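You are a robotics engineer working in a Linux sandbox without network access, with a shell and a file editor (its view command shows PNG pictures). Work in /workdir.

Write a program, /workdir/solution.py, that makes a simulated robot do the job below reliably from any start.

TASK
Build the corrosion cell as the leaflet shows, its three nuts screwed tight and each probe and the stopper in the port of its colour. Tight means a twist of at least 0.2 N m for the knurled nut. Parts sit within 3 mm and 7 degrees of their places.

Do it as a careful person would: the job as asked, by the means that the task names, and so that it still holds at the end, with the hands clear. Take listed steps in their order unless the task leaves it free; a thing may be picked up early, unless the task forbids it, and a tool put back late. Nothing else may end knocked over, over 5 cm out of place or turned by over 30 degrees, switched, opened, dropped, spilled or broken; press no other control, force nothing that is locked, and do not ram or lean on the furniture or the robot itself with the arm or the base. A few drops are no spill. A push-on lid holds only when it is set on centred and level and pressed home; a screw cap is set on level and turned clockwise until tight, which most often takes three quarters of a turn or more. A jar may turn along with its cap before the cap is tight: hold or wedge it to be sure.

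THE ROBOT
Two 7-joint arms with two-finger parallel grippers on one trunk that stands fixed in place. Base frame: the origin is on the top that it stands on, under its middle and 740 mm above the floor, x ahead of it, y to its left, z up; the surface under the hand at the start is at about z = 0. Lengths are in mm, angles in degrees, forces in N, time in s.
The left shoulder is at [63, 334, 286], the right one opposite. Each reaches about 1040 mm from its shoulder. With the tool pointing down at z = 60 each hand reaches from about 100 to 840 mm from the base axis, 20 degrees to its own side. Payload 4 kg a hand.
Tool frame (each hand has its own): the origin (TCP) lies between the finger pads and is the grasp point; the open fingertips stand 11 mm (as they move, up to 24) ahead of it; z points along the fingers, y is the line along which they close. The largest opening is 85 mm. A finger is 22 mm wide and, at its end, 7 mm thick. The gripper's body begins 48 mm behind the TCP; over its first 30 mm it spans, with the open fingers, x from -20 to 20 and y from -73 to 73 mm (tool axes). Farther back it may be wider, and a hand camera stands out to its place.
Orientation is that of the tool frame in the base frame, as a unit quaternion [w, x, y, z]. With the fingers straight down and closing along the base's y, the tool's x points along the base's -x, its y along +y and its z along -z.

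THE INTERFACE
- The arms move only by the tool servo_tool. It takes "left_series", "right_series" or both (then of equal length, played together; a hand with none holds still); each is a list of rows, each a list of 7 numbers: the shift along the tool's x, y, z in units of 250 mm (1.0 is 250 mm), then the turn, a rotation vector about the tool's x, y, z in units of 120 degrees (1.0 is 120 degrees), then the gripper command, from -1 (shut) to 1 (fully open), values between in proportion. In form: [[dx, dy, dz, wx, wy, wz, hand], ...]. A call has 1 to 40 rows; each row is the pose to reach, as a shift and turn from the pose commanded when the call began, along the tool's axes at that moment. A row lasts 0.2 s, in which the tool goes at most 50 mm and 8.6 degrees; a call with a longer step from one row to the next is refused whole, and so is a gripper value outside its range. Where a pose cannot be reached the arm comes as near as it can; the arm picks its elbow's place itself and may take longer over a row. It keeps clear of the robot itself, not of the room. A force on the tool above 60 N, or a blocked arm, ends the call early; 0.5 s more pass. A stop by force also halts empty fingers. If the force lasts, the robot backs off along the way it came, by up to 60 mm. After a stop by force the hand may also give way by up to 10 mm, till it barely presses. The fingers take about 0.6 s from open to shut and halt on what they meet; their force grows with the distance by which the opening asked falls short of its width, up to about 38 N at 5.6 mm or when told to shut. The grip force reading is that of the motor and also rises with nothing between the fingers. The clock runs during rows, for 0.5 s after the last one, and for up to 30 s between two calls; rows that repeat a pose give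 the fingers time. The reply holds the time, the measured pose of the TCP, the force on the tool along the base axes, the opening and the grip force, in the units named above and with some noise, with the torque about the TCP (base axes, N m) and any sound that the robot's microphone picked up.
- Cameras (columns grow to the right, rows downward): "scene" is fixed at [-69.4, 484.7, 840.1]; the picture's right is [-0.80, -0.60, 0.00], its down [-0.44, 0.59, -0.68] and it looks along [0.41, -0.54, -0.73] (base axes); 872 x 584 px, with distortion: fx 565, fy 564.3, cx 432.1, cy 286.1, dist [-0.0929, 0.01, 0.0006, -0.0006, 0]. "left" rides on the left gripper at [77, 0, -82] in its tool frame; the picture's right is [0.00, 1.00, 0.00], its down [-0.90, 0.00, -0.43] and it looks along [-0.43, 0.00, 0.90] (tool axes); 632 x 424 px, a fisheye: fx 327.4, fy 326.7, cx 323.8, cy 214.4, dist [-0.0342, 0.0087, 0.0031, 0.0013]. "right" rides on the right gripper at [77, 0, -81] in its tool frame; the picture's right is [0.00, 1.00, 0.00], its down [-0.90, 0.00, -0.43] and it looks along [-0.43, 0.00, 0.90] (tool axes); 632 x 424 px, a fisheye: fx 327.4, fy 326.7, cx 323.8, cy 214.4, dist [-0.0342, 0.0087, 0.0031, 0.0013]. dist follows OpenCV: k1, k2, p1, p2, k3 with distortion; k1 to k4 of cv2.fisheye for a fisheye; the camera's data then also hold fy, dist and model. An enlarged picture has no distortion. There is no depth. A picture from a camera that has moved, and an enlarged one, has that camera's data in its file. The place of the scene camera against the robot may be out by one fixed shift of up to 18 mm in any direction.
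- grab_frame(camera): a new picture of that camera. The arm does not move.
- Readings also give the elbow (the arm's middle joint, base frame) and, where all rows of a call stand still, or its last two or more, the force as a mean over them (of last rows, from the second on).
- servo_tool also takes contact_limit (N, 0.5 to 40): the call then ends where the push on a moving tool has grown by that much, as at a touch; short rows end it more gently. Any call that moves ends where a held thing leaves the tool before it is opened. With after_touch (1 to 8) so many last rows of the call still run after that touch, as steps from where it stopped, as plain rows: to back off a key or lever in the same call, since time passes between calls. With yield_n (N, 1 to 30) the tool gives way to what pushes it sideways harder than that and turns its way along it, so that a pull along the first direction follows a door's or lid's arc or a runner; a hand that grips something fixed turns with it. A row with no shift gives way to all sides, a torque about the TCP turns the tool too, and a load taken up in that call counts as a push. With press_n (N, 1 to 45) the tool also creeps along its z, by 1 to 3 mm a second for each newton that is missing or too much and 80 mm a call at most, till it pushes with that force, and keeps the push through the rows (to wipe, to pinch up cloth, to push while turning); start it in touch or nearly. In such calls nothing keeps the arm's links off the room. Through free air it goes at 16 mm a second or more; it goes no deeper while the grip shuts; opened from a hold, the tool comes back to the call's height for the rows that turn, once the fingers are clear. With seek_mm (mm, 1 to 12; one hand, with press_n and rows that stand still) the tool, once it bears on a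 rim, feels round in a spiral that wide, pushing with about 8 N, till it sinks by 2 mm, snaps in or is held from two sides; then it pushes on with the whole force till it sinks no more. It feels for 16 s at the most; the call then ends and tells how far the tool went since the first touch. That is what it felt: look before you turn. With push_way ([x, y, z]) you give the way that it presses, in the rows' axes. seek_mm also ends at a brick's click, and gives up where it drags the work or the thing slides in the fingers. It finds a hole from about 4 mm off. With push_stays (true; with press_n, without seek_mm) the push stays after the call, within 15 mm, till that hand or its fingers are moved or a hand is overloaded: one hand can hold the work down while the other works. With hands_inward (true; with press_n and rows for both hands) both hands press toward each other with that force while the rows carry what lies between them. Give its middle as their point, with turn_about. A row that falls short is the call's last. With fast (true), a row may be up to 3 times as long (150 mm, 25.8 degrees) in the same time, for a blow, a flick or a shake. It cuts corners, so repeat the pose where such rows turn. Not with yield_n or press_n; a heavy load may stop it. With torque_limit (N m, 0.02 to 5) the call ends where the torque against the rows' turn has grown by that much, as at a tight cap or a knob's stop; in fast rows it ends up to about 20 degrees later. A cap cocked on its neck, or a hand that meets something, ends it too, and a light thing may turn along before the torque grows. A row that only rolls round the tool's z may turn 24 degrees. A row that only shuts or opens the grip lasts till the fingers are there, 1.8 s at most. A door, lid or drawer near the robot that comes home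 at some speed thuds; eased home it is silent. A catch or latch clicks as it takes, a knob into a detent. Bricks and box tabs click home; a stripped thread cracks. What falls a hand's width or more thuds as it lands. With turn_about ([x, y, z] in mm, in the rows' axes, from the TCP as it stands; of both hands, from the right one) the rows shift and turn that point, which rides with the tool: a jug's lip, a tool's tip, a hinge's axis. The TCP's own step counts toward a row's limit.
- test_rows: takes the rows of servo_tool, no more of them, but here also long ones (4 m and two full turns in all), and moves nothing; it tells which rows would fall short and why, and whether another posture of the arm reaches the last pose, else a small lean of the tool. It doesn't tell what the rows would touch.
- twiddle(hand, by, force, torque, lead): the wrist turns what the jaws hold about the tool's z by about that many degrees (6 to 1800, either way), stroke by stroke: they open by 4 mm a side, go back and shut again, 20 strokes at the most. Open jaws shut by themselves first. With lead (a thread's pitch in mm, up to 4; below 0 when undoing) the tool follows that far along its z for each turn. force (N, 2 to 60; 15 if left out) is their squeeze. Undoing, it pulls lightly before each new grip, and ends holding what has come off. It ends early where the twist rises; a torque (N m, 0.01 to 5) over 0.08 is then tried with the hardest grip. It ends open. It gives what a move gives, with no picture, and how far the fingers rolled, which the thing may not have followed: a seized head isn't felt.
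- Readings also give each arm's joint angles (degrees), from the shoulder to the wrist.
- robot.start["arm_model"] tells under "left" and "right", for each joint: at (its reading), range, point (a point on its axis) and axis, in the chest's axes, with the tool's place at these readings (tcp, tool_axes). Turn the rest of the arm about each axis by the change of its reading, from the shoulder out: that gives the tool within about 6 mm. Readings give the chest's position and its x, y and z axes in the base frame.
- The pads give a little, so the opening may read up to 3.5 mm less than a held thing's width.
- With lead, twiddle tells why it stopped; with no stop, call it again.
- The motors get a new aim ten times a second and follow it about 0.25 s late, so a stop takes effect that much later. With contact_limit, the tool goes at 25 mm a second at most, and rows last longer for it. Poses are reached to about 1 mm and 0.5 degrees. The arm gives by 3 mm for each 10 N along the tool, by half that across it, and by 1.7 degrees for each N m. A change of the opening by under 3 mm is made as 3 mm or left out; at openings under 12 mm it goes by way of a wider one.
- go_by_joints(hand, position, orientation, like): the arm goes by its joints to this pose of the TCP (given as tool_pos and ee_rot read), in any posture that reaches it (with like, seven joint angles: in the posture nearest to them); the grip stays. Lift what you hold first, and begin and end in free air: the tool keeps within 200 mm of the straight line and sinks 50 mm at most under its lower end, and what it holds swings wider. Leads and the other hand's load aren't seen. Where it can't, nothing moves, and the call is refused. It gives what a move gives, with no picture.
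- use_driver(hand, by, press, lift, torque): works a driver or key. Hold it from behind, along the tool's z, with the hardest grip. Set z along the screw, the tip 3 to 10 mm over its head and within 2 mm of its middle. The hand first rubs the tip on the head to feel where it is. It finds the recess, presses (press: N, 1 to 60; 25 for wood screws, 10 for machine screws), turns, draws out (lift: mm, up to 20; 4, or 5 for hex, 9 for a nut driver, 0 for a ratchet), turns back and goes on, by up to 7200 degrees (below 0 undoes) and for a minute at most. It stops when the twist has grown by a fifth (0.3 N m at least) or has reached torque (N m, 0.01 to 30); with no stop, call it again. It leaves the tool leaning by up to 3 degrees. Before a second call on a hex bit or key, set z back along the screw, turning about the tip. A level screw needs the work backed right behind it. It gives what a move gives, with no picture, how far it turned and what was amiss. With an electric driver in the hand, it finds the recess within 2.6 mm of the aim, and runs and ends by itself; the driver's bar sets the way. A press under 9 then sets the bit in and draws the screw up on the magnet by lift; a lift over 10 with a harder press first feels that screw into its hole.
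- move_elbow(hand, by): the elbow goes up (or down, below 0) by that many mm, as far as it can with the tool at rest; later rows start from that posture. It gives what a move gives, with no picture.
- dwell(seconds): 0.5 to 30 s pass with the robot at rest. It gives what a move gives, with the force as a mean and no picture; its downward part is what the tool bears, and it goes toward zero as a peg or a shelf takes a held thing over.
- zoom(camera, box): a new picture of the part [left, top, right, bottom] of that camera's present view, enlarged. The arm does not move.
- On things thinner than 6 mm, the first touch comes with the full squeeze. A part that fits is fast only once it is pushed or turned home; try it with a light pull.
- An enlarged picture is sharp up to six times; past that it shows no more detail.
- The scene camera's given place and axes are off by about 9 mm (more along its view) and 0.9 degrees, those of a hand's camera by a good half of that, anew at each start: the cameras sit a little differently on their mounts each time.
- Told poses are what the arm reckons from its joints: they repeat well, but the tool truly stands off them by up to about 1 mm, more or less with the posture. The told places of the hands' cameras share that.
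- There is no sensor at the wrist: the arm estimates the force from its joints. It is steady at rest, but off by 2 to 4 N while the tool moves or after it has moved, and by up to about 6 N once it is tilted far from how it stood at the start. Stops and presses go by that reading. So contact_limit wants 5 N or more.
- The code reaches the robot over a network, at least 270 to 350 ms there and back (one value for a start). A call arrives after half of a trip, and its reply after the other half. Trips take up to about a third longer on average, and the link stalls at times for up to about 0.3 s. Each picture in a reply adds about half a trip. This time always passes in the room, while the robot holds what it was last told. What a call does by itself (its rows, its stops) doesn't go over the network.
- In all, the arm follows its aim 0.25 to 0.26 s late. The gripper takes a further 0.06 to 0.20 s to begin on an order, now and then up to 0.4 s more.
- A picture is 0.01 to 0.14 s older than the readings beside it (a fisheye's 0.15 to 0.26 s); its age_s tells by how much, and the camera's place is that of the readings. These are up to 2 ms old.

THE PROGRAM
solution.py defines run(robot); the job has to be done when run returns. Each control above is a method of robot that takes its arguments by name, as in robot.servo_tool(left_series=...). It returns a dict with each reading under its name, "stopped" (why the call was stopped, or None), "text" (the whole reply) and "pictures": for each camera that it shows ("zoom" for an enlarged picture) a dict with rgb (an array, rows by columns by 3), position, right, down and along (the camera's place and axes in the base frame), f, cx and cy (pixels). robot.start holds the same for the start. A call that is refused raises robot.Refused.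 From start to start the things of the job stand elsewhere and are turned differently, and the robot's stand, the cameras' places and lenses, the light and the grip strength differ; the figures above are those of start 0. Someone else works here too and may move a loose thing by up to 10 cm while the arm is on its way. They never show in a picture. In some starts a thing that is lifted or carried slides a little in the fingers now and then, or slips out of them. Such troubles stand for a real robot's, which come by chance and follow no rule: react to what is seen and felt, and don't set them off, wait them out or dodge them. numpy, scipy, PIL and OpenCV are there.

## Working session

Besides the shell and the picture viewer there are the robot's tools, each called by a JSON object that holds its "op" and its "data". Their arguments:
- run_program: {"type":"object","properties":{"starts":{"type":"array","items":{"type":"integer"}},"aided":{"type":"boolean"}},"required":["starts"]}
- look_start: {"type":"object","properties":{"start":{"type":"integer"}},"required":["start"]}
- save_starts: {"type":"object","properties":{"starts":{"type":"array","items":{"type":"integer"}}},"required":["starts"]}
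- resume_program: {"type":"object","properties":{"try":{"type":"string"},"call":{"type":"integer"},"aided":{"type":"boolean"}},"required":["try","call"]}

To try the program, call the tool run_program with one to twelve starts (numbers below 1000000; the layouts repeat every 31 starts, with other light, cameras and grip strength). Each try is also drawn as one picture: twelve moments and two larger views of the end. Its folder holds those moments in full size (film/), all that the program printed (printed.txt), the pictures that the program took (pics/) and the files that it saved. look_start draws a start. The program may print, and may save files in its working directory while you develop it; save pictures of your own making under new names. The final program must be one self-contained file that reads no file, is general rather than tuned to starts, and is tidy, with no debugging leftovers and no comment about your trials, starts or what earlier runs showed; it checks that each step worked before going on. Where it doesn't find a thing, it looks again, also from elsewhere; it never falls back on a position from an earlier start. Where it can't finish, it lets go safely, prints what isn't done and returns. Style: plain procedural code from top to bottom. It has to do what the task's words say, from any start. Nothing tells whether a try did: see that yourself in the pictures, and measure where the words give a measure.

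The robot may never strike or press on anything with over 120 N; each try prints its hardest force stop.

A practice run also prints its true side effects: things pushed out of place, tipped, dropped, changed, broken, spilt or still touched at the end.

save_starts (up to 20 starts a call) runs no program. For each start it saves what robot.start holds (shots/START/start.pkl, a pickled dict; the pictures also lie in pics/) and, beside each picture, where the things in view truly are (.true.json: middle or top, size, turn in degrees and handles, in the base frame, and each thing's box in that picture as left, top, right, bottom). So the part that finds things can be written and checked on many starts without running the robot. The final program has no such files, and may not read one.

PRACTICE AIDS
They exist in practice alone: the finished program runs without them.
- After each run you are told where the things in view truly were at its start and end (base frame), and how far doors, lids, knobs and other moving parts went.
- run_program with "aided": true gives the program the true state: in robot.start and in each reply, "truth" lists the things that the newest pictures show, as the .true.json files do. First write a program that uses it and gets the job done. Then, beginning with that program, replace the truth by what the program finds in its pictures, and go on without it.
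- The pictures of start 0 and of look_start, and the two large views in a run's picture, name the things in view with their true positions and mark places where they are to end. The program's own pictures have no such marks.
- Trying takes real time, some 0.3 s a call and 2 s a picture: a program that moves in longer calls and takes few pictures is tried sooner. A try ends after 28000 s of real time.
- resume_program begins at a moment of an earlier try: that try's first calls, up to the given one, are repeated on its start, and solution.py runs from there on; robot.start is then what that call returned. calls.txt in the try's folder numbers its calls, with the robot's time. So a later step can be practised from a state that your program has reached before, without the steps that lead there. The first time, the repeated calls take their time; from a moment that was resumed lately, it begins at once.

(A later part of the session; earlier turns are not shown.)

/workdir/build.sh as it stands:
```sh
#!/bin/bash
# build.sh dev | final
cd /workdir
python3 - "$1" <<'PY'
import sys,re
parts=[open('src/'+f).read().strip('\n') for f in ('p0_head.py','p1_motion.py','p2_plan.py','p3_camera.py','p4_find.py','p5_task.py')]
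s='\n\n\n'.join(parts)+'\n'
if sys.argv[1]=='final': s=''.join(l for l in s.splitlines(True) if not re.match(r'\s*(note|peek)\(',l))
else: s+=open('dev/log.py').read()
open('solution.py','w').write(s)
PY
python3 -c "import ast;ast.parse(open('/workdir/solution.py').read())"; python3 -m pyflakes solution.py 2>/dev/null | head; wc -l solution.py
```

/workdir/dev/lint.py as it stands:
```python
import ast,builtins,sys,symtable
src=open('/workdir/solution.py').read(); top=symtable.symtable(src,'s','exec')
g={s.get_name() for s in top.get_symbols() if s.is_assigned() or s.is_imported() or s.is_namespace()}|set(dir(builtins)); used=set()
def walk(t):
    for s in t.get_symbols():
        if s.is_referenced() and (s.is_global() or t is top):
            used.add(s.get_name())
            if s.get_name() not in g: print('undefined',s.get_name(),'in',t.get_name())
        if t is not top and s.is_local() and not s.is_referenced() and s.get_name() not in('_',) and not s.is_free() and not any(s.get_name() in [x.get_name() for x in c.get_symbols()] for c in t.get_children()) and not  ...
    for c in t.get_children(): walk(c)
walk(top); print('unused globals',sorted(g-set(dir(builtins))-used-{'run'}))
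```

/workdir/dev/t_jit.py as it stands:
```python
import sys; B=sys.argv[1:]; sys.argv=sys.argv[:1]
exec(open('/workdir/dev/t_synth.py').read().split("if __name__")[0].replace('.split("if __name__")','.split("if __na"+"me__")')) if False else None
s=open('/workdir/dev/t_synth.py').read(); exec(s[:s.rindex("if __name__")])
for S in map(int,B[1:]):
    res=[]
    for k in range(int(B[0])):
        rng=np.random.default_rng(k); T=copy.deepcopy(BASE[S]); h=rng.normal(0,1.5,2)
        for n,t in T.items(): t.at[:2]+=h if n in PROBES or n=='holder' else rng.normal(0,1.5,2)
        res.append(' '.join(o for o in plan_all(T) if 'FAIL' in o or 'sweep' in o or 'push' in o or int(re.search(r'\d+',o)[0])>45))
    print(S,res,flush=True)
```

```bash
cd /workdir; pkill -f t_jit.py; cat /tmp/j0.txt | tail -2; ./build.sh dev; python3 dev/lint.py | grep -v "unused local"; rm -rf dev/src_050; cp -r src dev/src_050
```

```text
0 ['', '', '', '', '', '', '', '']
1 ['', '', '', '', '', '', '', '']
2013 solution.py
unused globals []
```

{"op": "run_program", "data": {"starts": [321,314,328,310,313,316,317,322,323,325,329,319], "aided": true}}

```text
start 321: the program ran to its end; ended at 861 s after 339 calls; force stops 0; side effects: none; picture: runs/050_start321/film.png
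truly, at the start (base frame, mm): cell base middle [235.0, 211.0, 61.0], turned -66.0 degrees; polished sample disc middle [276.0, 564.0, 7.0], turned -126.0 degrees; masking cap middle [320.0, 381.0, 6.0], turned -164.0 degrees; cell tube middle [137.0, 534.0, 40.0], turned -91.0 degrees; cell lid middle [487.0, 392.0, 15.0], turned -76.0 degrees; graphite electrode middle [318.0, 22.0, 84.0], turned 158.0 degrees; graphite electrode middle [232.0, -51.0, 84.0], turned 158.0 degrees; gas tube middle [251.0, -5.0, 82.0], turned 158.0 degrees; temperature probe middle [281.0, -70.0, 88.0], turned 158.0 degrees; port stopper middle [270.0, 42.0, 105.0], turned 158.0 degrees; reference electrode middle [299.0, -24.0, 72.0], turned 158.0 degrees; knurled nut middle [371.0, -158.0, 8.0], turned -123.0 degrees; knurled nut middle [205.0, -171.0, 8.0], turned -27.0 degrees; knurled nut middle [99.0, -127.0, 8.0], turned -120.0 degrees; electrode holder middle [275.0, -14.0, 50.0], turned -112.0 degrees; leaflet middle [596.0, -20.0, 133.0], turned -86.0 degrees
truly, at the end (base frame, mm): cell base middle [235.0, 211.0, 61.0], turned -66.0 degrees; polished sample disc middle [235.0, 212.0, 21.0], turned -156.0 degrees; masking cap middle [234.0, -896.0, -214.0], turned 50.0 degrees; cell tube middle [137.0, 534.0, 40.0], turned -91.0 degrees; cell lid middle [487.0, 392.0, 15.0], turned -76.0 degrees; graphite electrode middle [318.0, 22.0, 84.0], turned 158.0 degrees; graphite electrode middle [232.0, -51.0, 84.0], turned 158.0 degrees; gas tube middle [251.0, -5.0, 82.0], turned 158.0 degrees; temperature probe middle [281.0, -70.0, 88.0], turned 158.0 degrees; port stopper middle [270.0, 42.0, 105.0], turned 158.0 degrees; reference electrode middle [299.0, -24.0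, 72.0], turned 158.0 degrees; knurled nut middle [371.0, -158.0, 8.0], turned -123.0 degrees; knurled nut middle [205.0, -171.0, 8.0], turned -27.0 degrees; knurled nut middle [99.0, -127.0, 8.0], turned -120.0 degrees; steel coupon middle [309.0, -615.0, 116.0], turned -89.0 degrees; steel coupon middle [370.0, -614.0, 116.0], turned -91.0 degrees
Stopped: the cap is nowhere to be seen. Not done: cap, tube, lid, nuts, reference electrode, first graphite electrode, second graphite electrode, port stopper, temperature probe, gas tube.

start 314: the program ran to its end; ended at 1431 s after 562 calls; force stops 0; side effects: none; picture: runs/050_start314/film.png
truly, at the start (base frame, mm): cell base middle [310.0, -98.0, 61.0], turned 94.0 degrees; polished sample disc middle [139.0, -64.0, 7.0], turned -139.0 degrees; masking cap middle [292.0, 318.0, 6.0], turned 82.0 degrees; cell tube middle [154.0, 168.0, 40.0], turned 79.0 degrees; cell lid middle [437.0, 105.0, 15.0], turned -3.0 degrees; graphite electrode middle [274.0, -287.0, 84.0], turned -165.0 degrees; graphite electrode middle [250.0, -397.0, 84.0], turned -165.0 degrees; gas tube middle [237.0, -348.0, 82.0], turned -165.0 degrees; temperature probe middle [300.0, -383.0, 88.0], turned -165.0 degrees; port stopper middle [224.0, -300.0, 105.0], turned -165.0 degrees; reference electrode middle [287.0, -335.0, 72.0], turned -165.0 degrees; knurled nut middle [414.0, -345.0, 8.0], turned -17.0 degrees; knurled nut middle [98.0, -197.0, 8.0], turned -44.0 degrees; knurled nut middle [154.0, -356.0, 8.0], turned -30.0 degrees; leaflet middle [583.0, -252.0, 133.0], turned -92.0 degrees; electrode holder middle [262.0, -342.0, 50.0], turned -75.0 degrees
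truly, at the end (base frame, mm): cell base middle [311.0, -98.0, 61.0], turned 94.0 degrees; polished sample disc middle [311.0, -98.0, 21.0], turned 162.0 degrees; masking cap middle [311.0, -98.0, 25.0], turned 174.0 degrees; cell tube middle [311.0, -97.0, 54.0], turned 11.0 degrees; cell lid middle [302.0, -99.0, 109.0], turned 94.0 degrees; graphite electrode middle [274.0, -287.0, 84.0], turned -165.0 degrees; graphite electrode middle [250.0, -397.0, 84.0], turned -165.0 degrees; gas tube middle [237.0, -348.0, 82.0], turned -165.0 degrees; temperature probe middle [300.0, -383.0, 88.0], turned -165.0 degrees; port stopper middle [224.0, -300.0, 105.0], turned -165.0 degrees; reference electrode middle [287.0, -335.0, 72.0], turned -165.0 degrees; knurled nut middle [242.0, -103.0, 112.0], turned 111.0 degrees; knurled nut middle [339.0, -161.0, 112.0], turned -30.0 degrees; knurled nut middle [114.0, -388.0, 8.0], turned 2.0 degrees; electrode holder middle [262.0, -342.0, 50.0], turned -75.0 degrees; steel coupon middle [309.0, -865.0, 116.0], turned -89.0 degrees
Stopped: row 1 steps farther than a row can; nothing moved. Not done: nuts, reference electrode, first graphite electrode, second graphite electrode, port stopper, temperature probe, gas tube.

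start 328: the program ran to its end; ended at 2462 s after 987 calls; force stops 0; side effects: none; picture: runs/050_start328/film.png
truly, at the start (base frame, mm): cell base middle [338.0, -136.0, 61.0], turned 137.0 degrees; polished sample disc middle [115.0, -37.0, 7.0], turned 118.0 degrees; masking cap middle [-55.0, -71.0, 6.0], turned -42.0 degrees; cell tube middle [61.0, -143.0, 40.0], turned 113.0 degrees; cell lid middle [194.0, 108.0, 15.0], turned 79.0 degrees; graphite electrode middle [472.0, -254.0, 84.0], turned -144.0 degrees; graphite electrode middle [488.0, -365.0, 84.0], turned -144.0 degrees; gas tube middle [459.0, -325.0, 82.0], turned -144.0 degrees; temperature probe middle [530.0, -335.0, 88.0], turned -144.0 degrees; port stopper middle [430.0, -284.0, 105.0], turned -144.0 degrees; reference electrode middle [501.0, -295.0, 72.0], turned -144.0 degrees; knurled nut middle [426.0, -451.0, 8.0], turned -132.0 degrees; knurled nut middle [242.0, -264.0, 8.0], turned -40.0 degrees; knurled nut middle [517.0, -203.0, 8.0], turned -51.0 degrees; leaflet middle [586.0, -40.0, 133.0], turned -47.0 degrees; electrode holder middle [480.0, -310.0, 50.0], turned -54.0 degrees
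truly, at the end (base frame, mm): cell base middle [338.0, -136.0, 61.0], turned 137.0 degrees; masking cap middle [338.0, -136.0, 25.0], turned 171.0 degrees; cell tube middle [338.0, -137.0, 54.0], turned 123.0 degrees; cell lid middle [332.0, -143.0, 109.0], turned 137.0 degrees; graphite electrode middle [306.0, -122.0, 87.0], turned 165.0 degrees; graphite electrode middle [356.0, -168.0, 87.0], turned -35.0 degrees; gas tube middle [314.0, -163.0, 86.0], turned -94.0 degrees; temperature probe middle [374.0, -130.0, 91.0], turned -155.0 degrees; port stopper middle [342.0, -101.0, 109.0], turned 5.0 degrees; reference electrode middle [338.0, -137.0, 95.0], turned -105.0 degrees; knurled nut middle [401.0, -163.0, 112.0], turned -138.0 degrees; knurled nut middle [291.0, -187.0, 112.0], turned -74.0 degrees; knurled nut middle [307.0, -75.0, 112.0], turned -94.0 degrees

start 310: the program ran to its end; ended at 1698 s after 722 calls; force stops 0; side effects: none; picture: runs/050_start310/film.png
truly, at the start (base frame, mm): cell base middle [326.0, -121.0, 61.0], turned 25.0 degrees; polished sample disc middle [212.0, 123.0, 7.0], turned 100.0 degrees; masking cap middle [154.0, -48.0, 6.0], turned -12.0 degrees; cell tube middle [311.0, 328.0, 40.0], turned 136.0 degrees; cell lid middle [358.0, 111.0, 15.0], turned -6.0 degrees; graphite electrode middle [408.0, -304.0, 84.0], turned -168.0 degrees; graphite electrode middle [379.0, -413.0, 84.0], turned -168.0 degrees; gas tube middle [368.0, -364.0, 82.0], turned -168.0 degrees; temperature probe middle [429.0, -402.0, 88.0], turned -168.0 degrees; port stopper middle [357.0, -315.0, 105.0], turned -168.0 degrees; reference electrode middle [419.0, -353.0, 72.0], turned -168.0 degrees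; knurled nut middle [115.0, -154.0, 8.0], turned -13.0 degrees; knurled nut middle [254.0, -298.0, 8.0], turned 35.0 degrees; knurled nut middle [145.0, -401.0, 8.0], turned 45.0 degrees; electrode holder middle [393.0, -359.0, 50.0], turned -78.0 degrees; leaflet middle [609.0, -208.0, 133.0], turned -89.0 degrees
truly, at the end (base frame, mm): cell base middle [326.0, -121.0, 61.0], turned 25.0 degrees; masking cap middle [325.0, -121.0, 25.0], turned 18.0 degrees; cell tube middle [326.0, -122.0, 54.0], turned -12.0 degrees; cell lid middle [322.0, -113.0, 109.0], turned 24.0 degrees; graphite electrode middle [352.0, -97.0, 87.0], turned -158.0 degrees; graphite electrode middle [290.0, -125.0, 87.0], turned -117.0 degrees; gas tube middle [310.0, -88.0, 86.0], turned -48.0 degrees; temperature probe middle [319.0, -156.0, 91.0], turned -88.0 degrees; port stopper middle [357.0, -139.0, 109.0], turned -127.0 degrees; reference electrode middle [326.0, -121.0, 95.0], turned -97.0 degrees; knurled nut middle [297.0, -58.0, 112.0], turned -76.0 degrees; knurled nut middle [277.0, -169.0, 112.0], turned 80.0 degrees; knurled nut middle [394.0, -115.0, 112.0], turned -179.0 degrees; electrode holder middle [393.0, -359.0, 50.0], turned -78.0 degrees; steel coupon middle [309.0, -865.0, 116.0], turned -89.0 degrees; steel coupon middle [370.0, -864.0, 116.0], turned -91.0 degrees

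start 313: the program ran to its end; ended at 1945 s after 838 calls; force stops 0; side effects: none; picture: runs/050_start313/film.png
truly, at the start (base frame, mm): cell base middle [295.0, -236.0, 61.0], turned -72.0 degrees; polished sample disc middle [261.0, 158.0, 7.0], turned 77.0 degrees; masking cap middle [358.0, 117.0, 6.0], turned 12.0 degrees; cell tube middle [152.0, -1.0, 40.0], turned -7.0 degrees; cell lid middle [536.0, 61.0, 15.0], turned -54.0 degrees; graphite electrode middle [303.0, -404.0, 84.0], turned -170.0 degrees; graphite electrode middle [270.0, -512.0, 84.0], turned -170.0 degrees; gas tube middle [261.0, -463.0, 82.0], turned -170.0 degrees; temperature probe middle [321.0, -503.0, 88.0], turned -170.0 degrees; port stopper middle [252.0, -413.0, 105.0], turned -170.0 degrees; reference electrode middle [312.0, -453.0, 72.0], turned -170.0 degrees; knurled nut middle [98.0, -463.0, 8.0], turned 102.0 degrees; knurled nut middle [440.0, -338.0, 8.0], turned 79.0 degrees; knurled nut middle [93.0, -220.0, 8.0], turned -69.0 degrees; electrode holder middle [286.0, -458.0, 50.0], turned -80.0 degrees; leaflet middle [601.0, -324.0, 133.0], turned -90.0 degrees
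truly, at the end (base frame, mm): cell base middle [295.0, -236.0, 61.0], turned -72.0 degrees; cell tube middle [295.0, -236.0, 54.0], turned -57.0 degrees; cell lid middle [303.0, -233.0, 109.0], turned -72.0 degrees; graphite electrode middle [316.0, -265.0, 87.0], turned 110.0 degrees; graphite electrode middle [295.0, -199.0, 87.0], turned -60.0 degrees; gas tube middle [329.0, -224.0, 86.0], turned -119.0 degrees; temperature probe middle [261.0, -224.0, 91.0], turned -179.0 degrees; port stopper middle [274.0, -264.0, 109.0], turned -70.0 degrees; reference electrode middle [295.0, -235.0, 95.0], turned -111.0 degrees; knurled nut middle [293.0, -305.0, 112.0], turned 130.0 degrees; knurled nut middle [361.0, -214.0, 112.0], turned 91.0 degrees; knurled nut middle [252.0, -182.0, 112.0], turned 155.0 degrees; electrode holder middle [286.0, -458.0, 50.0], turned -80.0 degrees

start 316: the program ran to its end; ended at 2059 s after 889 calls; force stops 0; side effects: none; picture: runs/050_start316/film.png
truly, at the start (base frame, mm): cell base middle [249.0, 68.0, 61.0], turned 154.0 degrees; polished sample disc middle [451.0, 182.0, 7.0], turned 43.0 degrees; masking cap middle [56.0, 430.0, 6.0], turned 38.0 degrees; cell tube middle [291.0, 423.0, 40.0], turned -87.0 degrees; cell lid middle [490.0, 373.0, 15.0], turned 108.0 degrees; graphite electrode middle [348.0, -130.0, 84.0], turned 161.0 degrees; graphite electrode middle [266.0, -208.0, 84.0], turned 161.0 degrees; gas tube middle [283.0, -161.0, 82.0], turned 161.0 degrees; temperature probe middle [315.0, -225.0, 88.0], turned 161.0 degrees; port stopper middle [299.0, -113.0, 105.0], turned 161.0 degrees; reference electrode middle [332.0, -178.0, 72.0], turned 161.0 degrees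; knurled nut middle [467.0, -127.0, 8.0], turned -136.0 degrees; knurled nut middle [422.0, 64.0, 8.0], turned -132.0 degrees; knurled nut middle [181.0, -164.0, 8.0], turned 111.0 degrees; electrode holder middle [307.0, -169.0, 50.0], turned -109.0 degrees; leaflet middle [604.0, -15.0, 133.0], turned -90.0 degrees
truly, at the end (base frame, mm): cell base middle [250.0, 68.0, 61.0], turned 154.0 degrees; masking cap middle [249.0, 69.0, 25.0], turned -128.0 degrees; cell tube middle [250.0, 68.0, 54.0], turned 90.0 degrees; cell lid middle [246.0, 61.0, 109.0], turned 154.0 degrees; graphite electrode middle [276.0, 43.0, 87.0], turned 151.0 degrees; graphite electrode middle [214.0, 73.0, 87.0], turned -150.0 degrees; gas tube middle [234.0, 36.0, 86.0], turned -180.0 degrees; temperature probe middle [282.0, 85.0, 91.0], turned -120.0 degrees; port stopper middle [244.0, 104.0, 109.0], turned -160.0 degrees; reference electrode middle [250.0, 69.0, 95.0], turned -169.0 degrees; knurled nut middle [202.0, 118.0, 112.0], turned -153.0 degrees; knurled nut middle [219.0, 6.0, 112.0], turned 166.0 degrees; knurled nut middle [318.0, 61.0, 112.0], turned -148.0 degrees; steel coupon middle [309.0, -665.0, 116.0], turned -89.0 degrees; steel coupon middle [370.0, -664.0, 116.0], turned -91.0 degrees; steel coupon middle [249.0, -664.0, 116.0], turned -89.0 degrees

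start 317: the program ran to its end; ended at 2029 s after 859 calls; force stops 0; side effects: none; picture: runs/050_start317/film.png
truly, at the start (base frame, mm): cell base middle [341.0, 172.0, 61.0], turned 155.0 degrees; polished sample disc middle [126.0, 410.0, 7.0], turned -115.0 degrees; masking cap middle [291.0, 446.0, 6.0], turned 26.0 degrees; cell tube middle [59.0, 137.0, 40.0], turned 75.0 degrees; cell lid middle [522.0, 450.0, 15.0], turned 53.0 degrees; graphite electrode middle [316.0, -64.0, 84.0], turned -166.0 degrees; graphite electrode middle [289.0, -174.0, 84.0], turned -166.0 degrees; gas tube middle [277.0, -125.0, 82.0], turned -166.0 degrees; temperature probe middle [340.0, -162.0, 88.0], turned -166.0 degrees; port stopper middle [266.0, -77.0, 105.0], turned -166.0 degrees; reference electrode middle [328.0, -113.0, 72.0], turned -166.0 degrees; knurled nut middle [438.0, -37.0, 8.0], turned 63.0 degrees; knurled nut middle [174.0, -9.0, 8.0], turned -77.0 degrees; knurled nut middle [129.0, -129.0, 8.0], turned -100.0 degrees; electrode holder middle [303.0, -119.0, 50.0], turned -76.0 degrees; leaflet middle [588.0, -28.0, 133.0], turned -84.0 degrees
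truly, at the end (base frame, mm): cell base middle [341.0, 172.0, 61.0], turned 155.0 degrees; polished sample disc middle [340.0, 173.0, 21.0], turned -165.0 degrees; masking cap middle [340.0, 173.0, 25.0], turned -64.0 degrees; cell tube middle [341.0, 172.0, 54.0], turned 36.0 degrees; cell lid middle [337.0, 164.0, 109.0], turned 155.0 degrees; graphite electrode middle [367.0, 147.0, 87.0], turned 154.0 degrees; graphite electrode middle [305.0, 176.0, 87.0], turned -156.0 degrees; gas tube middle [325.0, 140.0, 86.0], turned -146.0 degrees; temperature probe middle [372.0, 189.0, 91.0], turned -106.0 degrees; port stopper middle [333.0, 207.0, 109.0], turned -156.0 degrees; reference electrode middle [341.0, 172.0, 95.0], turned -165.0 degrees; knurled nut middle [292.0, 221.0, 112.0], turned 40.0 degrees; knurled nut middle [409.0, 166.0, 112.0], turned -71.0 degrees; knurled nut middle [311.0, 110.0, 112.0], turned -107.0 degrees; steel coupon middle [309.0, -665.0, 116.0], turned -89.0 degrees; steel coupon middle [370.0, -664.0, 116.0], turned -91.0 degrees

start 322: the program ran to its end; ended at 2082 s after 894 calls; force stops 0; side effects: none; picture: runs/050_start322/film.png
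truly, at the start (base frame, mm): cell base middle [306.0, -40.0, 61.0], turned -88.0 degrees; polished sample disc middle [112.0, 190.0, 7.0], turned -14.0 degrees; masking cap middle [326.0, 364.0, 6.0], turned -119.0 degrees; cell tube middle [300.0, 150.0, 40.0], turned 99.0 degrees; cell lid middle [500.0, 252.0, 15.0], turned 3.0 degrees; graphite electrode middle [302.0, -225.0, 84.0], turned -176.0 degrees; graphite electrode middle [257.0, -329.0, 84.0], turned -176.0 degrees; gas tube middle [253.0, -279.0, 82.0], turned -176.0 degrees; temperature probe middle [309.0, -325.0, 88.0], turned -176.0 degrees; port stopper middle [250.0, -229.0, 105.0], turned -176.0 degrees; reference electrode middle [305.0, -275.0, 72.0], turned -176.0 degrees; knurled nut middle [80.0, -11.0, 8.0], turned 157.0 degrees; knurled nut middle [175.0, -49.0, 8.0], turned 15.0 degrees; knurled nut middle [386.0, -259.0, 8.0], turned -59.0 degrees; leaflet middle [594.0, -69.0, 133.0], turned -88.0 degrees; electrode holder middle [279.0, -277.0, 50.0], turned -86.0 degrees
truly, at the end (base frame, mm): cell base middle [306.0, -40.0, 61.0], turned -88.0 degrees; masking cap middle [305.0, -40.0, 25.0], turned -179.0 degrees; cell tube middle [306.0, -40.0, 54.0], turned 69.0 degrees; cell lid middle [314.0, -40.0, 109.0], turned -88.0 degrees; graphite electrode middle [318.0, -74.0, 87.0], turned 133.0 degrees; graphite electrode middle [316.0, -6.0, 87.0], turned 179.0 degrees; gas tube middle [342.0, -39.0, 86.0], turned -105.0 degrees; temperature probe middle [276.0, -19.0, 91.0], turned -46.0 degrees; port stopper middle [277.0, -63.0, 109.0], turned 131.0 degrees; reference electrode middle [306.0, -40.0, 95.0], turned -176.0 degrees; knurled nut middle [284.0, -106.0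, 112.0], turned 62.0 degrees; knurled nut middle [280.0, 24.0, 112.0], turned 149.0 degrees; knurled nut middle [375.0, -38.0, 112.0], turned -72.0 degrees; steel coupon middle [308.0, -765.0, 116.0], turned -89.0 degrees; steel coupon middle [370.0, -764.0, 116.0], turned -91.0 degrees; steel coupon middle [249.0, -764.0, 116.0], turned -89.0 degrees

start 323: the program ran to its end; ended at 1724 s after 723 calls; force stops 0; side effects: none; picture: runs/050_start323/film.png
truly, at the start (base frame, mm): cell base middle [376.0, 10.0, 61.0], turned 75.0 degrees; polished sample disc middle [264.0, 240.0, 7.0], turned 172.0 degrees; masking cap middle [200.0, 117.0, 6.0], turned 88.0 degrees; cell tube middle [248.0, 343.0, 40.0], turned -99.0 degrees; cell lid middle [466.0, 302.0, 15.0], turned 118.0 degrees; graphite electrode middle [421.0, -161.0, 84.0], turned 169.0 degrees; graphite electrode middle [351.0, -249.0, 84.0], turned 169.0 degrees; gas tube middle [361.0, -200.0, 82.0], turned 169.0 degrees; temperature probe middle [402.0, -259.0, 88.0], turned 169.0 degrees; port stopper middle [370.0, -151.0, 105.0], turned 169.0 degrees; reference electrode middle [412.0, -210.0, 72.0], turned 169.0 degrees; knurled nut middle [226.0, 27.0, 8.0], turned 10.0 degrees; knurled nut middle [89.0, -218.0, 8.0], turned -157.0 degrees; knurled nut middle [370.0, -380.0, 8.0], turned -13.0 degrees; electrode holder middle [386.0, -205.0, 50.0], turned -101.0 degrees; leaflet middle [602.0, -98.0, 133.0], turned -90.0 degrees
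truly, at the end (base frame, mm): cell base middle [376.0, 10.0, 61.0], turned 75.0 degrees; masking cap middle [376.0, 10.0, 25.0], turned 128.0 degrees; cell tube middle [377.0, 11.0, 54.0], turned -30.0 degrees; cell lid middle [368.0, 13.0, 109.0], turned 74.0 degrees; graphite electrode middle [356.0, -19.0, 87.0], turned -121.0 degrees; graphite electrode middle [374.0, 47.0, 87.0], turned -152.0 degrees; gas tube middle [341.0, 20.0, 86.0], turned -152.0 degrees; temperature probe middle [398.0, -17.0, 91.0], turned -50.0 degrees; port stopper middle [410.0, 23.0, 109.0], turned 139.0 degrees; reference electrode middle [376.0, 11.0, 95.0], turned -172.0 degrees; knurled nut middle [381.0, -58.0, 112.0], turned -140.0 degrees; knurled nut middle [416.0, 67.0, 112.0], turned 94.0 degrees; knurled nut middle [309.0, 29.0, 112.0], turned 60.0 degrees; steel coupon middle [309.0, -715.0, 116.0], turned -89.0 degrees; steel coupon middle [370.0, -714.0, 116.0], turned -91.0 degrees; steel coupon middle [249.0, -714.0, 116.0], turned -89.0 degrees

start 325: the program ran to its end; ended at 1700 s after 723 calls; force stops 0; side effects: none; picture: runs/050_start325/film.png
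truly, at the start (base frame, mm): cell base middle [212.0, 30.0, 61.0], turned 15.0 degrees; polished sample disc middle [328.0, 368.0, 7.0], turned -52.0 degrees; masking cap middle [130.0, 427.0, 6.0], turned 159.0 degrees; cell tube middle [202.0, 233.0, 40.0], turned 163.0 degrees; cell lid middle [505.0, 274.0, 15.0], turned 97.0 degrees; graphite electrode middle [224.0, -181.0, 84.0], turned -156.0 degrees; graphite electrode middle [217.0, -293.0, 84.0], turned -156.0 degrees; gas tube middle [196.0, -248.0, 82.0], turned -156.0 degrees; temperature probe middle [264.0, -272.0, 88.0], turned -156.0 degrees; port stopper middle [176.0, -202.0, 105.0], turned -156.0 degrees; reference electrode middle [244.0, -227.0, 72.0], turned -156.0 degrees; knurled nut middle [355.0, 15.0, 8.0], turned 91.0 degrees; knurled nut middle [433.0, -77.0, 8.0], turned 65.0 degrees; knurled nut middle [341.0, -271.0, 8.0], turned -62.0 degrees; electrode holder middle [220.0, -237.0, 50.0], turned -66.0 degrees; leaflet middle [581.0, -95.0, 133.0], turned -92.0 degrees
truly, at the end (base frame, mm): cell base middle [212.0, 30.0, 61.0], turned 15.0 degrees; masking cap middle [212.0, 30.0, 25.0], turned 49.0 degrees; cell tube middle [212.0, 30.0, 54.0], turned 114.0 degrees; cell lid middle [210.0, 38.0, 109.0], turned 15.0 degrees; graphite electrode middle [242.0, 50.0, 87.0], turned -6.0 degrees; graphite electrode middle [176.0, 33.0, 87.0], turned -76.0 degrees; gas tube middle [203.0, 65.0, 86.0], turned 134.0 degrees; temperature probe middle [198.0, -4.0, 91.0], turned 134.0 degrees; port stopper middle [240.0, 7.0, 109.0], turned -107.0 degrees; reference electrode middle [212.0, 30.0, 95.0], turned -107.0 degrees; knurled nut middle [155.0, -9.0, 112.0], turned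 84.0 degrees; knurled nut middle [194.0, 97.0, 112.0], turned 1.0 degrees; knurled nut middle [280.0, 23.0, 112.0], turned -45.0 degrees; steel coupon middle [309.0, -715.0, 116.0], turned -89.0 degrees; steel coupon middle [370.0, -714.0, 116.0], turned -91.0 degrees; steel coupon middle [249.0, -714.0, 116.0], turned -89.0 degrees

start 329: the program ran to its end; ended at 1762 s after 757 calls; force stops 0; side effects: none; picture: runs/050_start329/film.png
truly, at the start (base frame, mm): cell base middle [208.0, -33.0, 61.0], turned 24.0 degrees; polished sample disc middle [380.0, 171.0, 7.0], turned -21.0 degrees; masking cap middle [281.0, 355.0, 6.0], turned -34.0 degrees; cell tube middle [205.0, 163.0, 40.0], turned -14.0 degrees; cell lid middle [544.0, 205.0, 15.0], turned 87.0 degrees; graphite electrode middle [444.0, -142.0, 84.0], turned 177.0 degrees; graphite electrode middle [387.0, -239.0, 84.0], turned 177.0 degrees; gas tube middle [390.0, -189.0, 82.0], turned 177.0 degrees; temperature probe middle [439.0, -242.0, 88.0], turned 177.0 degrees; port stopper middle [392.0, -139.0, 105.0], turned 177.0 degrees; reference electrode middle [442.0, -192.0, 72.0], turned 177.0 degrees; knurled nut middle [375.0, 106.0, 8.0], turned -26.0 degrees; knurled nut middle [430.0, 10.0, 8.0], turned 140.0 degrees; knurled nut middle [327.0, -416.0, 8.0], turned -48.0 degrees; electrode holder middle [416.0, -191.0, 50.0], turned -93.0 degrees; leaflet middle [593.0, -148.0, 133.0], turned -92.0 degrees
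truly, at the end (base frame, mm): cell base middle [208.0, -32.0, 61.0], turned 23.0 degrees; masking cap middle [208.0, -32.0, 25.0], turned -55.0 degrees; cell tube middle [208.0, -32.0, 54.0], turned -53.0 degrees; cell lid middle [204.0, -25.0, 109.0], turned 24.0 degrees; graphite electrode middle [235.0, -8.0, 87.0], turned -123.0 degrees; graphite electrode middle [172.0, -36.0, 87.0], turned 157.0 degrees; gas tube middle [193.0, 1.0, 86.0], turned -83.0 degrees; temperature probe middle [200.0, -67.0, 91.0], turned -93.0 degrees; port stopper middle [239.0, -51.0, 109.0], turned -113.0 degrees; reference electrode middle [208.0, -32.0, 95.0], turned -163.0 degrees; knurled nut middle [180.0, 31.0, 112.0], turned -90.0 degrees; knurled nut middle [157.0, -80.0, 112.0], turned 75.0 degrees; knurled nut middle [276.0, -28.0, 112.0], turned -8.0 degrees; steel coupon middle [308.0, -765.0, 116.0], turned -89.0 degrees; steel coupon middle [370.0, -764.0, 116.0], turned -91.0 degrees; steel coupon middle [249.0, -764.0, 116.0], turned -89.0 degrees

start 319: the program ran to its end; ended at 1614 s after 691 calls; force stops 0; side effects: none; picture: runs/050_start319/film.png
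truly, at the start (base frame, mm): cell base middle [283.0, -1.0, 61.0], turned 177.0 degrees; polished sample disc middle [233.0, 148.0, 7.0], turned -86.0 degrees; masking cap middle [131.0, 138.0, 6.0], turned -67.0 degrees; cell tube middle [331.0, 264.0, 40.0], turned -22.0 degrees; cell lid middle [524.0, 249.0, 15.0], turned 91.0 degrees; graphite electrode middle [387.0, -218.0, 84.0], turned 176.0 degrees; graphite electrode middle [329.0, -315.0, 84.0], turned 176.0 degrees; gas tube middle [332.0, -265.0, 82.0], turned 176.0 degrees; temperature probe middle [381.0, -318.0, 88.0], turned 176.0 degrees; port stopper middle [335.0, -215.0, 105.0], turned 176.0 degrees; reference electrode middle [384.0, -268.0, 72.0], turned 176.0 degrees; knurled nut middle [405.0, 146.0, 8.0], turned -27.0 degrees; knurled nut middle [426.0, -98.0, 8.0], turned 134.0 degrees; knurled nut middle [249.0, -317.0, 8.0], turned 72.0 degrees; electrode holder middle [358.0, -267.0, 50.0], turned -94.0 degrees; leaflet middle [564.0, -104.0, 133.0], turned -88.0 degrees
truly, at the end (base frame, mm): cell base middle [283.0, -1.0, 61.0], turned 177.0 degrees; masking cap middle [283.0, -1.0, 25.0], turned -87.0 degrees; cell tube middle [284.0, -2.0, 54.0], turned -82.0 degrees; cell lid middle [283.0, -10.0, 109.0], turned 177.0 degrees; graphite electrode middle [317.0, -15.0, 87.0], turned 176.0 degrees; graphite electrode middle [249.0, -11.0, 87.0], turned 136.0 degrees; gas tube middle [281.0, -37.0, 86.0], turned -104.0 degrees; temperature probe middle [306.0, 27.0, 91.0], turned -134.0 degrees; port stopper middle [264.0, 28.0, 109.0], turned -134.0 degrees; reference electrode middle [283.0, -1.0, 95.0], turned -164.0 degrees; knurled nut middle [280.0, -70.0, 112.0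], turned -82.0 degrees; knurled nut middle [349.0, 19.0, 112.0], turned -155.0 degrees; knurled nut middle [220.0, 26.0, 112.0], turned 117.0 degrees; steel coupon middle [308.0, -765.0, 116.0], turned -89.0 degrees; steel coupon middle [370.0, -764.0, 116.0], turned -91.0 degrees; steel coupon middle [249.0, -764.0, 116.0], turned -89.0 degrees
```

```bash
cd /workdir; python3 dev/sum.py $(ls runs | grep ^050_) | cut -c1-400; python3 dev/t_yaw.py 050 | cut -c1-200; echo; grep -an "plan cap" runs/050_start321/log.txt | cut -c1-200; awk '/plan cap/{f=1} f' runs/050_start321/log.txt | head -60 | cut -c1-330
```

```text
050_start310 grip 22.4 | 423:jump(lid@over [-0.2, -0.5, -3.1] 0.94) 428:jump(lid@enter [-0.4, -0.8, -3.4] 0.95) 489:touch third nut [-0.25, 0.45, 10.27] SEEK 765:jump(nut@turned [0.0, 0.0, 2.7] 0.77) 988:jump(nut@turned [-0.1, 0.2, 2.5] 0.84) 1144:contact(stand third nut) 1162:contact(home [1.0, 0.34, -6.41]) 1221:contact(home [-0.7, -1.11, -7.98]) 1254:contact(stand second nut) 1305:contact(stand

050_start313 grip 25.7 | 222:SLIP(lifted disc at [273.2, 17.3, 166.8]) 226:find_again disc 386:SLIP(gripped cap at [358.7, 116.4, 93.0]) 389:find_again cap 686:touch third nut [-0.12, -0.66, 9.36] SEEK 1365:contact(stand third nut) 1383:contact(home [0.07, 0.36, -5.19]) 1424:contact(stand second nut) 1442:contact(home [-0.32, -0.89, -6.36]) 1477:contact(stand first nut) 1495:contact(home [-0.11, -

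050_start314 grip 36.6 | 299:SLIP(over cap at [311.4, -98.2, 69.1]) 304:find_again cap 425:low(cap@lifted 0.25) 433:low(cap@over 0.2) 440:low(cap@enter 0.28) 443:touch cap [0.4, 0.08, 5.13] 550:SLIP(lifted tube at [251.6, 73.8, 220.5]) 557:find_again tube 760:jump(tube@lifted [-0.0, -0.0, 2.7] 0.21) 769:low(tube@over 0.19) 776:low(tube@enter 0.18) 779:touch tube [0.71, -0.18, 4.94] 784:jump(tube@a

050_start316 grip 29.6 | 258:low(cap@take0 0.14) 261:find_again cap 421:touch cap [0.21, -0.29, 1.79] 452:SLIP(lifted tube at [340.0, 404.0, 220.7]) 457:find_again tube 626:find_again tube 759:touch tube [0.12, 0.16, 2.28] 869:jump(lid@lifted [-0.0, 0.0, -3.8] 0.98) 884:jump(lid@over [0.4, 0.2, -3.5] 0.98) 1499:contact(stand third nut) 1518:contact(home [-0.45, -1.33, -6.59]) 1550:contact(stand fi

050_start317 grip 31.3 | 270:SLIP(gripped disc at [430.7, -120.3, 134.9]) 274:find_again disc 462:touch cap [0.01, 0.38, 1.67] 564:SLIP(gripped lid at [529.5, 445.1, 145.5]) 568:find_again lid 775:touch third nut [-0.08, 0.57, 10.51] SEEK 1077:SLIP(gripped second nut at [438.6, -38.4, 96.7]) 1080:find_again second nut 1460:contact(stand third nut) 1478:contact(home [0.53, -0.58, -5.66]) 1516:conta

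050_start319 grip 34.3 | 465:touch second nut [0.15, -0.4, 10.67] SEEK 573:jump(nut@turned [0.0, -0.1, 3.8] 0.8) 726:jump(nut@turned [0.0, 0.2, 3.0] 0.84) 774:touch third nut [0.14, 0.37, 10.22] SEEK 895:jump(nut@turned [-0.1, 0.1, 3.7] 0.82) 1083:contact(stand first nut) 1102:contact(home [0.57, -0.35, -7.92]) 1134:contact(stand third nut) 1153:contact(home [0.61, -0.58, -7.67]) 1191:contact(stan

050_start321 grip 34.4 | 326:SLIP(lifted cap at [418.1, 141.4, 133.9]) 330:find_again cap 498:jump(cap@after [-4.5, 5.3, 0.0] 0.92) 587:SLIP(lifted cap at [409.5, -151.5, 119.2]) 592:find_again cap 

050_start322 grip 32.4 | 220:SLIP(gripped disc at [112.3, 188.7, 93.0]) 223:find_again disc 616:touch first nut [-0.86, -0.01, 9.4] SEEK 758:SLIP(lifted second nut at [176.2, -49.2, 197.8]) 764:find_again second nut 898:jump(nut@over [-0.0, 0.1, 3.7] 0.64) 907:touch second nut [-0.22, -0.39, 3.11] 1012:jump(nut@over [0.1, -0.0, -4.3] 0.9) 1491:contact(stand first nut) 1508:contact(home [-0.62, -0.

050_start323 grip 31.6 | 306:touch cap [-0.06, 0.36, 1.53] 493:touch first nut [0.2, 0.66, 10.56] SEEK 1094:jump(lid@stand [1.6, 1.9, 0.2] 0.97) 1142:contact(stand first nut) 1160:contact(home [-0.07, 0.08, -5.13]) 1192:contact(stand second nut) 1211:contact(home [-0.35, -0.88, -6.79]) 1249:contact(stand third nut) 1267:contact(home [0.64, 0.12, -6.6]) 1306:contact(stand first nut) 1338:contact(st

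050_start325 grip 32.6 | 658:touch third nut [-0.38, 0.3, 10.82] SEEK 816:touch first nut [-0.02, -0.31, 10.09] SEEK 956:jump(lid@stand [-2.4, -0.1, -1.1] 0.99) 1097:contact(stand second nut) 1115:contact(home [0.13, -0.25, -5.08]) 1154:contact(stand third nut) 1172:contact(home [0.84, -0.05, -6.05]) 1205:contact(stand first nut) 1223:contact(home [0.72, 0.11, -5.35]) 1262:contact(stand second nut

050_start328 grip 35.5 | 278:low(disc@take0 0.05) 281:find_again disc 458:low(cap@enter 0.29) 497:SLIP(lifted cap at [338.1, -137.2, 163.5]) 502:find_again cap 727:SLIP(lifted cap at [269.8, 28.0, 109.4]) 734:find_again cap 868:touch cap [0.34, -0.13, 1.6] 1023:jump(cap@over [-0.1, 0.4, 3.1] 0.86) 1030:jump(cap@enter [-0.2, 0.6, -3.0] 0.5) 1033:touch cap [-0.35, 0.37, 2.6] 1062:jump(disc@mend [-0.

050_start329 grip 27.5 | 313:low(cap@take0 0.03) 316:find_again cap 597:touch first nut [0.59, -0.04, 10.98] SEEK 751:touch second nut [0.45, -0.34, 10.57] SEEK 1178:contact(stand first nut) 1196:contact(home [-0.09, -0.57, -5.29]) 1234:contact(stand second nut) 1252:contact(home [0.3, 0.45, -7.27]) 1294:contact(stand third nut) 1312:contact(home [0.33, -0.53, -6.23]) 1344:contact(stand first nut)

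base@after:0.85/0.97 base@enter:0.82/0.94 base@over:0.84/0.97 base@study:0.87/0.92 cap@after:0.79/0.89 cap@enter:0.28/0.85 cap@lifted:0.25/0.75 cap@mend:0.84/0.85 cap@over:0.20/0.81 cap@take0:0.03/0.93 cap@take45:0.84/0.94 disc@after:0.62/0.71 disc@enter:0.55/0.69 disc@lifted:0.67/0.86 disc@mend:0.56/0.65 disc@over:0.60/0.75 disc@take0:0.05/0.70 disc@take45:0.69/0.82 in_port:0.58/1.00 lid@after:0.
21.8 L 0 l  -33:233 165   8         S 406 | r  116:240 127  30         S 397 | r -143:246 125  25         S 396
24.8 L 3 r  139:249 154  10         S 413 | l -168:238 131  26         S 395 | r  175:246 129  26         S 401
26.8 L19 l  -46:239 163   7         S 409 | r  119:240 131  33         S 404 | r   27:242 134  19         S 395
28.9 L 6 r -152:234 167   3         S 404 | l -119:240 131  19         S 390 | l -112:239 137  24         S 400
30.7 L13 l  107:240 166   6         S 412 | r  -91:240 134  36         S 410 | l  134:244 134  22         S 400
30.8 L 7 r  -61:242 161   7         S 410 | l  -35:246 128  24         S 398 | l   82:240 137  25         S 402
31.8 L12 r  -18:244 161  11         S 416 | l -173:239 133  27         S 399 | r  102:240 137  23         S 400
31.8 L15 l   55:243 162  12         S 417 | l  131:244 132  32         S 408 | r  -11:250 130  14         S 394
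33.8 L 9 r  -27:244 162  13         S 419 | r -116:247 133  20         S 400 | l  162:241 139  14         S 394
34.8 L18 r  -21:242 164   9         S 415 | r -102:244 135  18         S 397 | l  -51:251 132  20         S 403

184:## 295 428 plan cap {lean=0 tip=0.00 side=1 aside=0.00 width=51.50 play=20.00 makeshift=False hand=left take=10.00 leave=-50.00 goal={name=cap kind=cap at=[410.0, -60.0, 0.0] axes=[[1.0, 0.0, 0.0]
242:## 400 593 plan cap {lean=40 tip=-90.00 side=1 aside=0.00 width=51.50 play=20.00 makeshift=False hand=left take=50.00 leave=-135.00 goal={name=cap kind=cap at=[294.24, -235.76, 25.8] axes=[[0.0, 0
284:## 498 663 plan cap {lean=0 tip=0.00 side=1 aside=0.00 width=51.50 play=20.00 makeshift=False hand=left take=-135.35 leave=-90.00 goal={name=cap kind=cap at=[410.0, -54.0, 25.8] axes=[[0.0, 1.0, -
327:## 550 703 plan cap {lean=40 tip=-90.00 side=1 aside=0.00 width=51.50 play=20.00 makeshift=False hand=right take=-89.92 leave=120.00 goal={name=cap kind=cap at=[410.0, 100.0, 0.0] axes=[[1.0, 0.0,
## 295 428 plan cap {lean=0 tip=0.00 side=1 aside=0.00 width=51.50 play=20.00 makeshift=False hand=left take=10.00 leave=-50.00 goal={name=cap kind=cap at=[410.0, -60.0, 0.0] axes=[[1.0, 0.0, 0.0], [0.0, 1.0, 0.0], [0.0, 0.0, 1.0]] in_port=False entry=0.00 seat=False} cost=11.10}
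   122 servo l [328.3, 555.0, 419.9] F [0.3, -1.9, -2.0] Tz -0.04 w 72.0 0.1 j [-36, 5, 5, 81, 0, 94, 1]  
   123 servo r [235.3, 212.7, 330.3] F [-1.5, -0.6, -0.7] Tz -0.13 w 52.8 0.1 j [64, 39, -19, 48, 12, 94, 2]  
   124 go_by r [328.0, -555.5, 419.9] F [1.2, -0.4, -1.3] Tz -0.02 w 52.8 0.0 j [-33, 5, 8, 81, 0, 94, 1]  
   125 go_by l [320.8, 383.3, 329.8] F [1.1, -1.5, -0.1] Tz 0.15 w 72.0 0.0 j [-13, -6, -1, 108, 0, 78, 2]  
   126 servo l [320.5, 383.2, 144.4] F [0.8, -1.4, -0.4] Tz 0.04 w 72.0 0.0 j [-12, 10, -1, 132, 0, 38, 2]  
## 309 435 take cap 45
   truth 34 [([320.0, 381.0, 6.0], -164.0, 0, [0.0, 12.0])]
   view 34
## 311 436 fit cap [321.3, 381.55, 0.0] [0.35, -1.74, 0.0] 0.00 0.00 0.91
   130 servo l [321.3, 381.5, 68.7] F [0.1, -1.2, -1.4] Tz 0.12 w 72.0 0.1 j [-12, 23, 0, 138, 0, 20, 1] {'contact_limit': 12} 
## 316 439 take cap 0
   truth 35 [([320.0, 381.0, 6.0], -164.0, 0, [0.0, 12.0])]
   view 35
## 317 441 fit cap [321.39, 381.29, 0.0] [0.09, -0.26, 0.0] 0.00 0.00 0.96
   133 servo l [321.3, 380.9, 23.9] F [1.2, -2.0, -0.5] Tz 0.09 w 72.0 0.0 j [-12, 32, 0, 140, 1, 9, 1] {'contact_limit': 12} 
   134 servo l [321.6, 381.0, 24.2] F [1.4, -1.8, -0.2] Tz 0.06 w 51.6 34.0 j [-12, 32, 0, 140, 1, 9, 1]  
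## 322 444 gripped cap
   135 servo l [321.2, 381.4, 133.8] F [-0.3, -3.6, -2.8] Tz 0.11 w 51.6 33.9 j [-12, 11, -1, 133, 0, 36, 1]  
## 325 446 lifted cap
   truth 36 [([320.0, 381.0, 116.0], -164.0, 0, [110.0, 122.0])]
   view 36
## 326 448 fit cap [321.08, 381.26, 110.58] [0.13, -0.11, 1.28] 0.00 0.01 0.75
## 326 449 carry cap 3.38 133.81 70 0.00 0.00
   138 servo l [418.1, 141.4, 133.9] F [-0.7, -0.9, -1.4] Tz 0.13 w 2.4 2.3 j [18, 27, -13, 109, 9, 46, -7]  ['heard: thud', 'stopped in row 11 (left hand): the held thing left the tool; the commanded pose is now the measured one']
## 330 451 after cap
## 330 451 find_again cap
   139 servo l [417.4, 141.0, 330.5] F [0.4, -1.8, -1.5] Tz 0.0 w 0.0 24.1 j [16, 14, -15, 87, 4, 80, -2]  
   140 servo l [417.7, 141.3, 330.1] F [0.4, -1.9, -1.5] Tz 0.0 w 85.2 0.1 j [16, 14, -15, 87, 4, 80, -2]  
   141 go_by l [364.7, 169.7, 330.4] F [1.0, -2.2, -1.1] Tz 0.06 w 85.2 0.1 j [26, 5, -1, 97, 0, 78, 0]  
## 336 455 cal left 330 0
   view 37
   144 go_by l [456.6, 55.1, 329.8] F [-0.9, -1.1, -2.0] Tz 0.1 w 85.2 0.0 j [35, 24, 2, 72, -1, 84, -76]  
## 342 459 cal left 330 70
   view 38
   147 go_by l [512.0, 158.9, 329.5] F [-0.1, -2.6, -1.1] Tz 0.08 w 85.2 0.0 j [20, 24, -1, 72, 0, 84, 77]  
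## 353 465 cal left 330 -70
   view 39
## 355 469 candidate cap [418.06, 141.37, 110.98] best [420.62, 150.32, 116.98] 0.23 0.05 417
## 355 471 candidate cap [378.0, 84.0, 0.0] best [371.34, 74.82, 25.8] 90.00 0.31 366
## 355 472 candidate cap [357.0, 75.0, 0.0] best [354.61, 74.68, 6.0] 180.00 0.89 650
   150 servo l [512.0, 158.8, 329.5] F [0.0, -2.5, -1.1] Tz 0.08 w 85.2 0.1 j [20, 24, -1, 72, 0, 84, 77]  
   151 go_by l [369.6, 61.4, 329.7] F [0.7, -0.2, -2.5] Tz 0.05 w 85.2 0.1 j [41, 14, 0, 86, 0, 80, 1]  
   152 servo l [368.9, 61.9, 170.1] F [0.7, -0.4, -0.4] Tz -0.05 w 85.2 0.0 j [40, 23, 0, 105, 0, 52, 0]  
## 369 479 cal left 170 0
   view 40
   155 servo l [369.7, 62.0, 329.7] F [0.7, -2.3, -1.2] Tz 0.07 w 85.2 0.0 j [40, 14, -1, 86, 0, 80, 0]  
   156 go_by l [361.7, 93.1, 329.3] F [-0.8, -3.3, -3.0] Tz 0.07 w 85.2 0.0 j [39, 10, 2, 91, 0, 79, -107]  
   157 servo l [361.8, 93.0, 170.3] F [-1.0, -1.6, -1.4] Tz 0.14 w 85.2 0.1 j [39, 20, 1, 110, -1, 50, -106]  
## 381 487 cal left 170 110
   view 41
   160 servo l [361.7, 93.5, 330.2] F [0.7, -2.0, -1.4] Tz 0.14 w 85.2 0.1 j [39, 10, 2, 91, 0, 79, -107]  
   161 go_by l [336.9, 64.7, 330.3] F [1.3, -1.1, -1.5] Tz 0.09 w 85.2 0.0 j [43, 10, 0, 91, 0, 79, 107]  
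   162 servo l [336.7, 65.3, 169.5] F [0.4, -0.9, 0.8] Tz 0.04 w 85.2 0.0 j [44, 20, 1, 110, 0, 50, 108]  
## 398 497 cal left 170 -110
   view 42
## 400 501 candidate cap [357.0, 75.0, 0.0] best [354.44, 74.49, 6.0] 180.00 0.89 645
## 400 502 found cap [354.44, 74.49, 12.0] [0.0, -0.0, -1.0] 0.89
## 400 593 plan cap {lean=40 tip=-90.00 side=1 aside=0.00 width=51.50 play=20.00 makeshift=False hand=left take=50.00 leave=-135.00 goal={name=cap kind=cap at=[294.24, -235.76, 25.8] axes=[[0.0, 0.71, -0.71], [-0.0, -0.71, -0.71], [-1.0, 0.0, 0.0]] in_port=False entry=0.00 seat=False} cost=64.70}
   165 servo l [336.7, 65.3, 169.7] F [0.3, -1.0, 0.7] Tz 0.03 w 71.3 0.0 j [44, 20, 1, 110, 0, 50, 108]  
```

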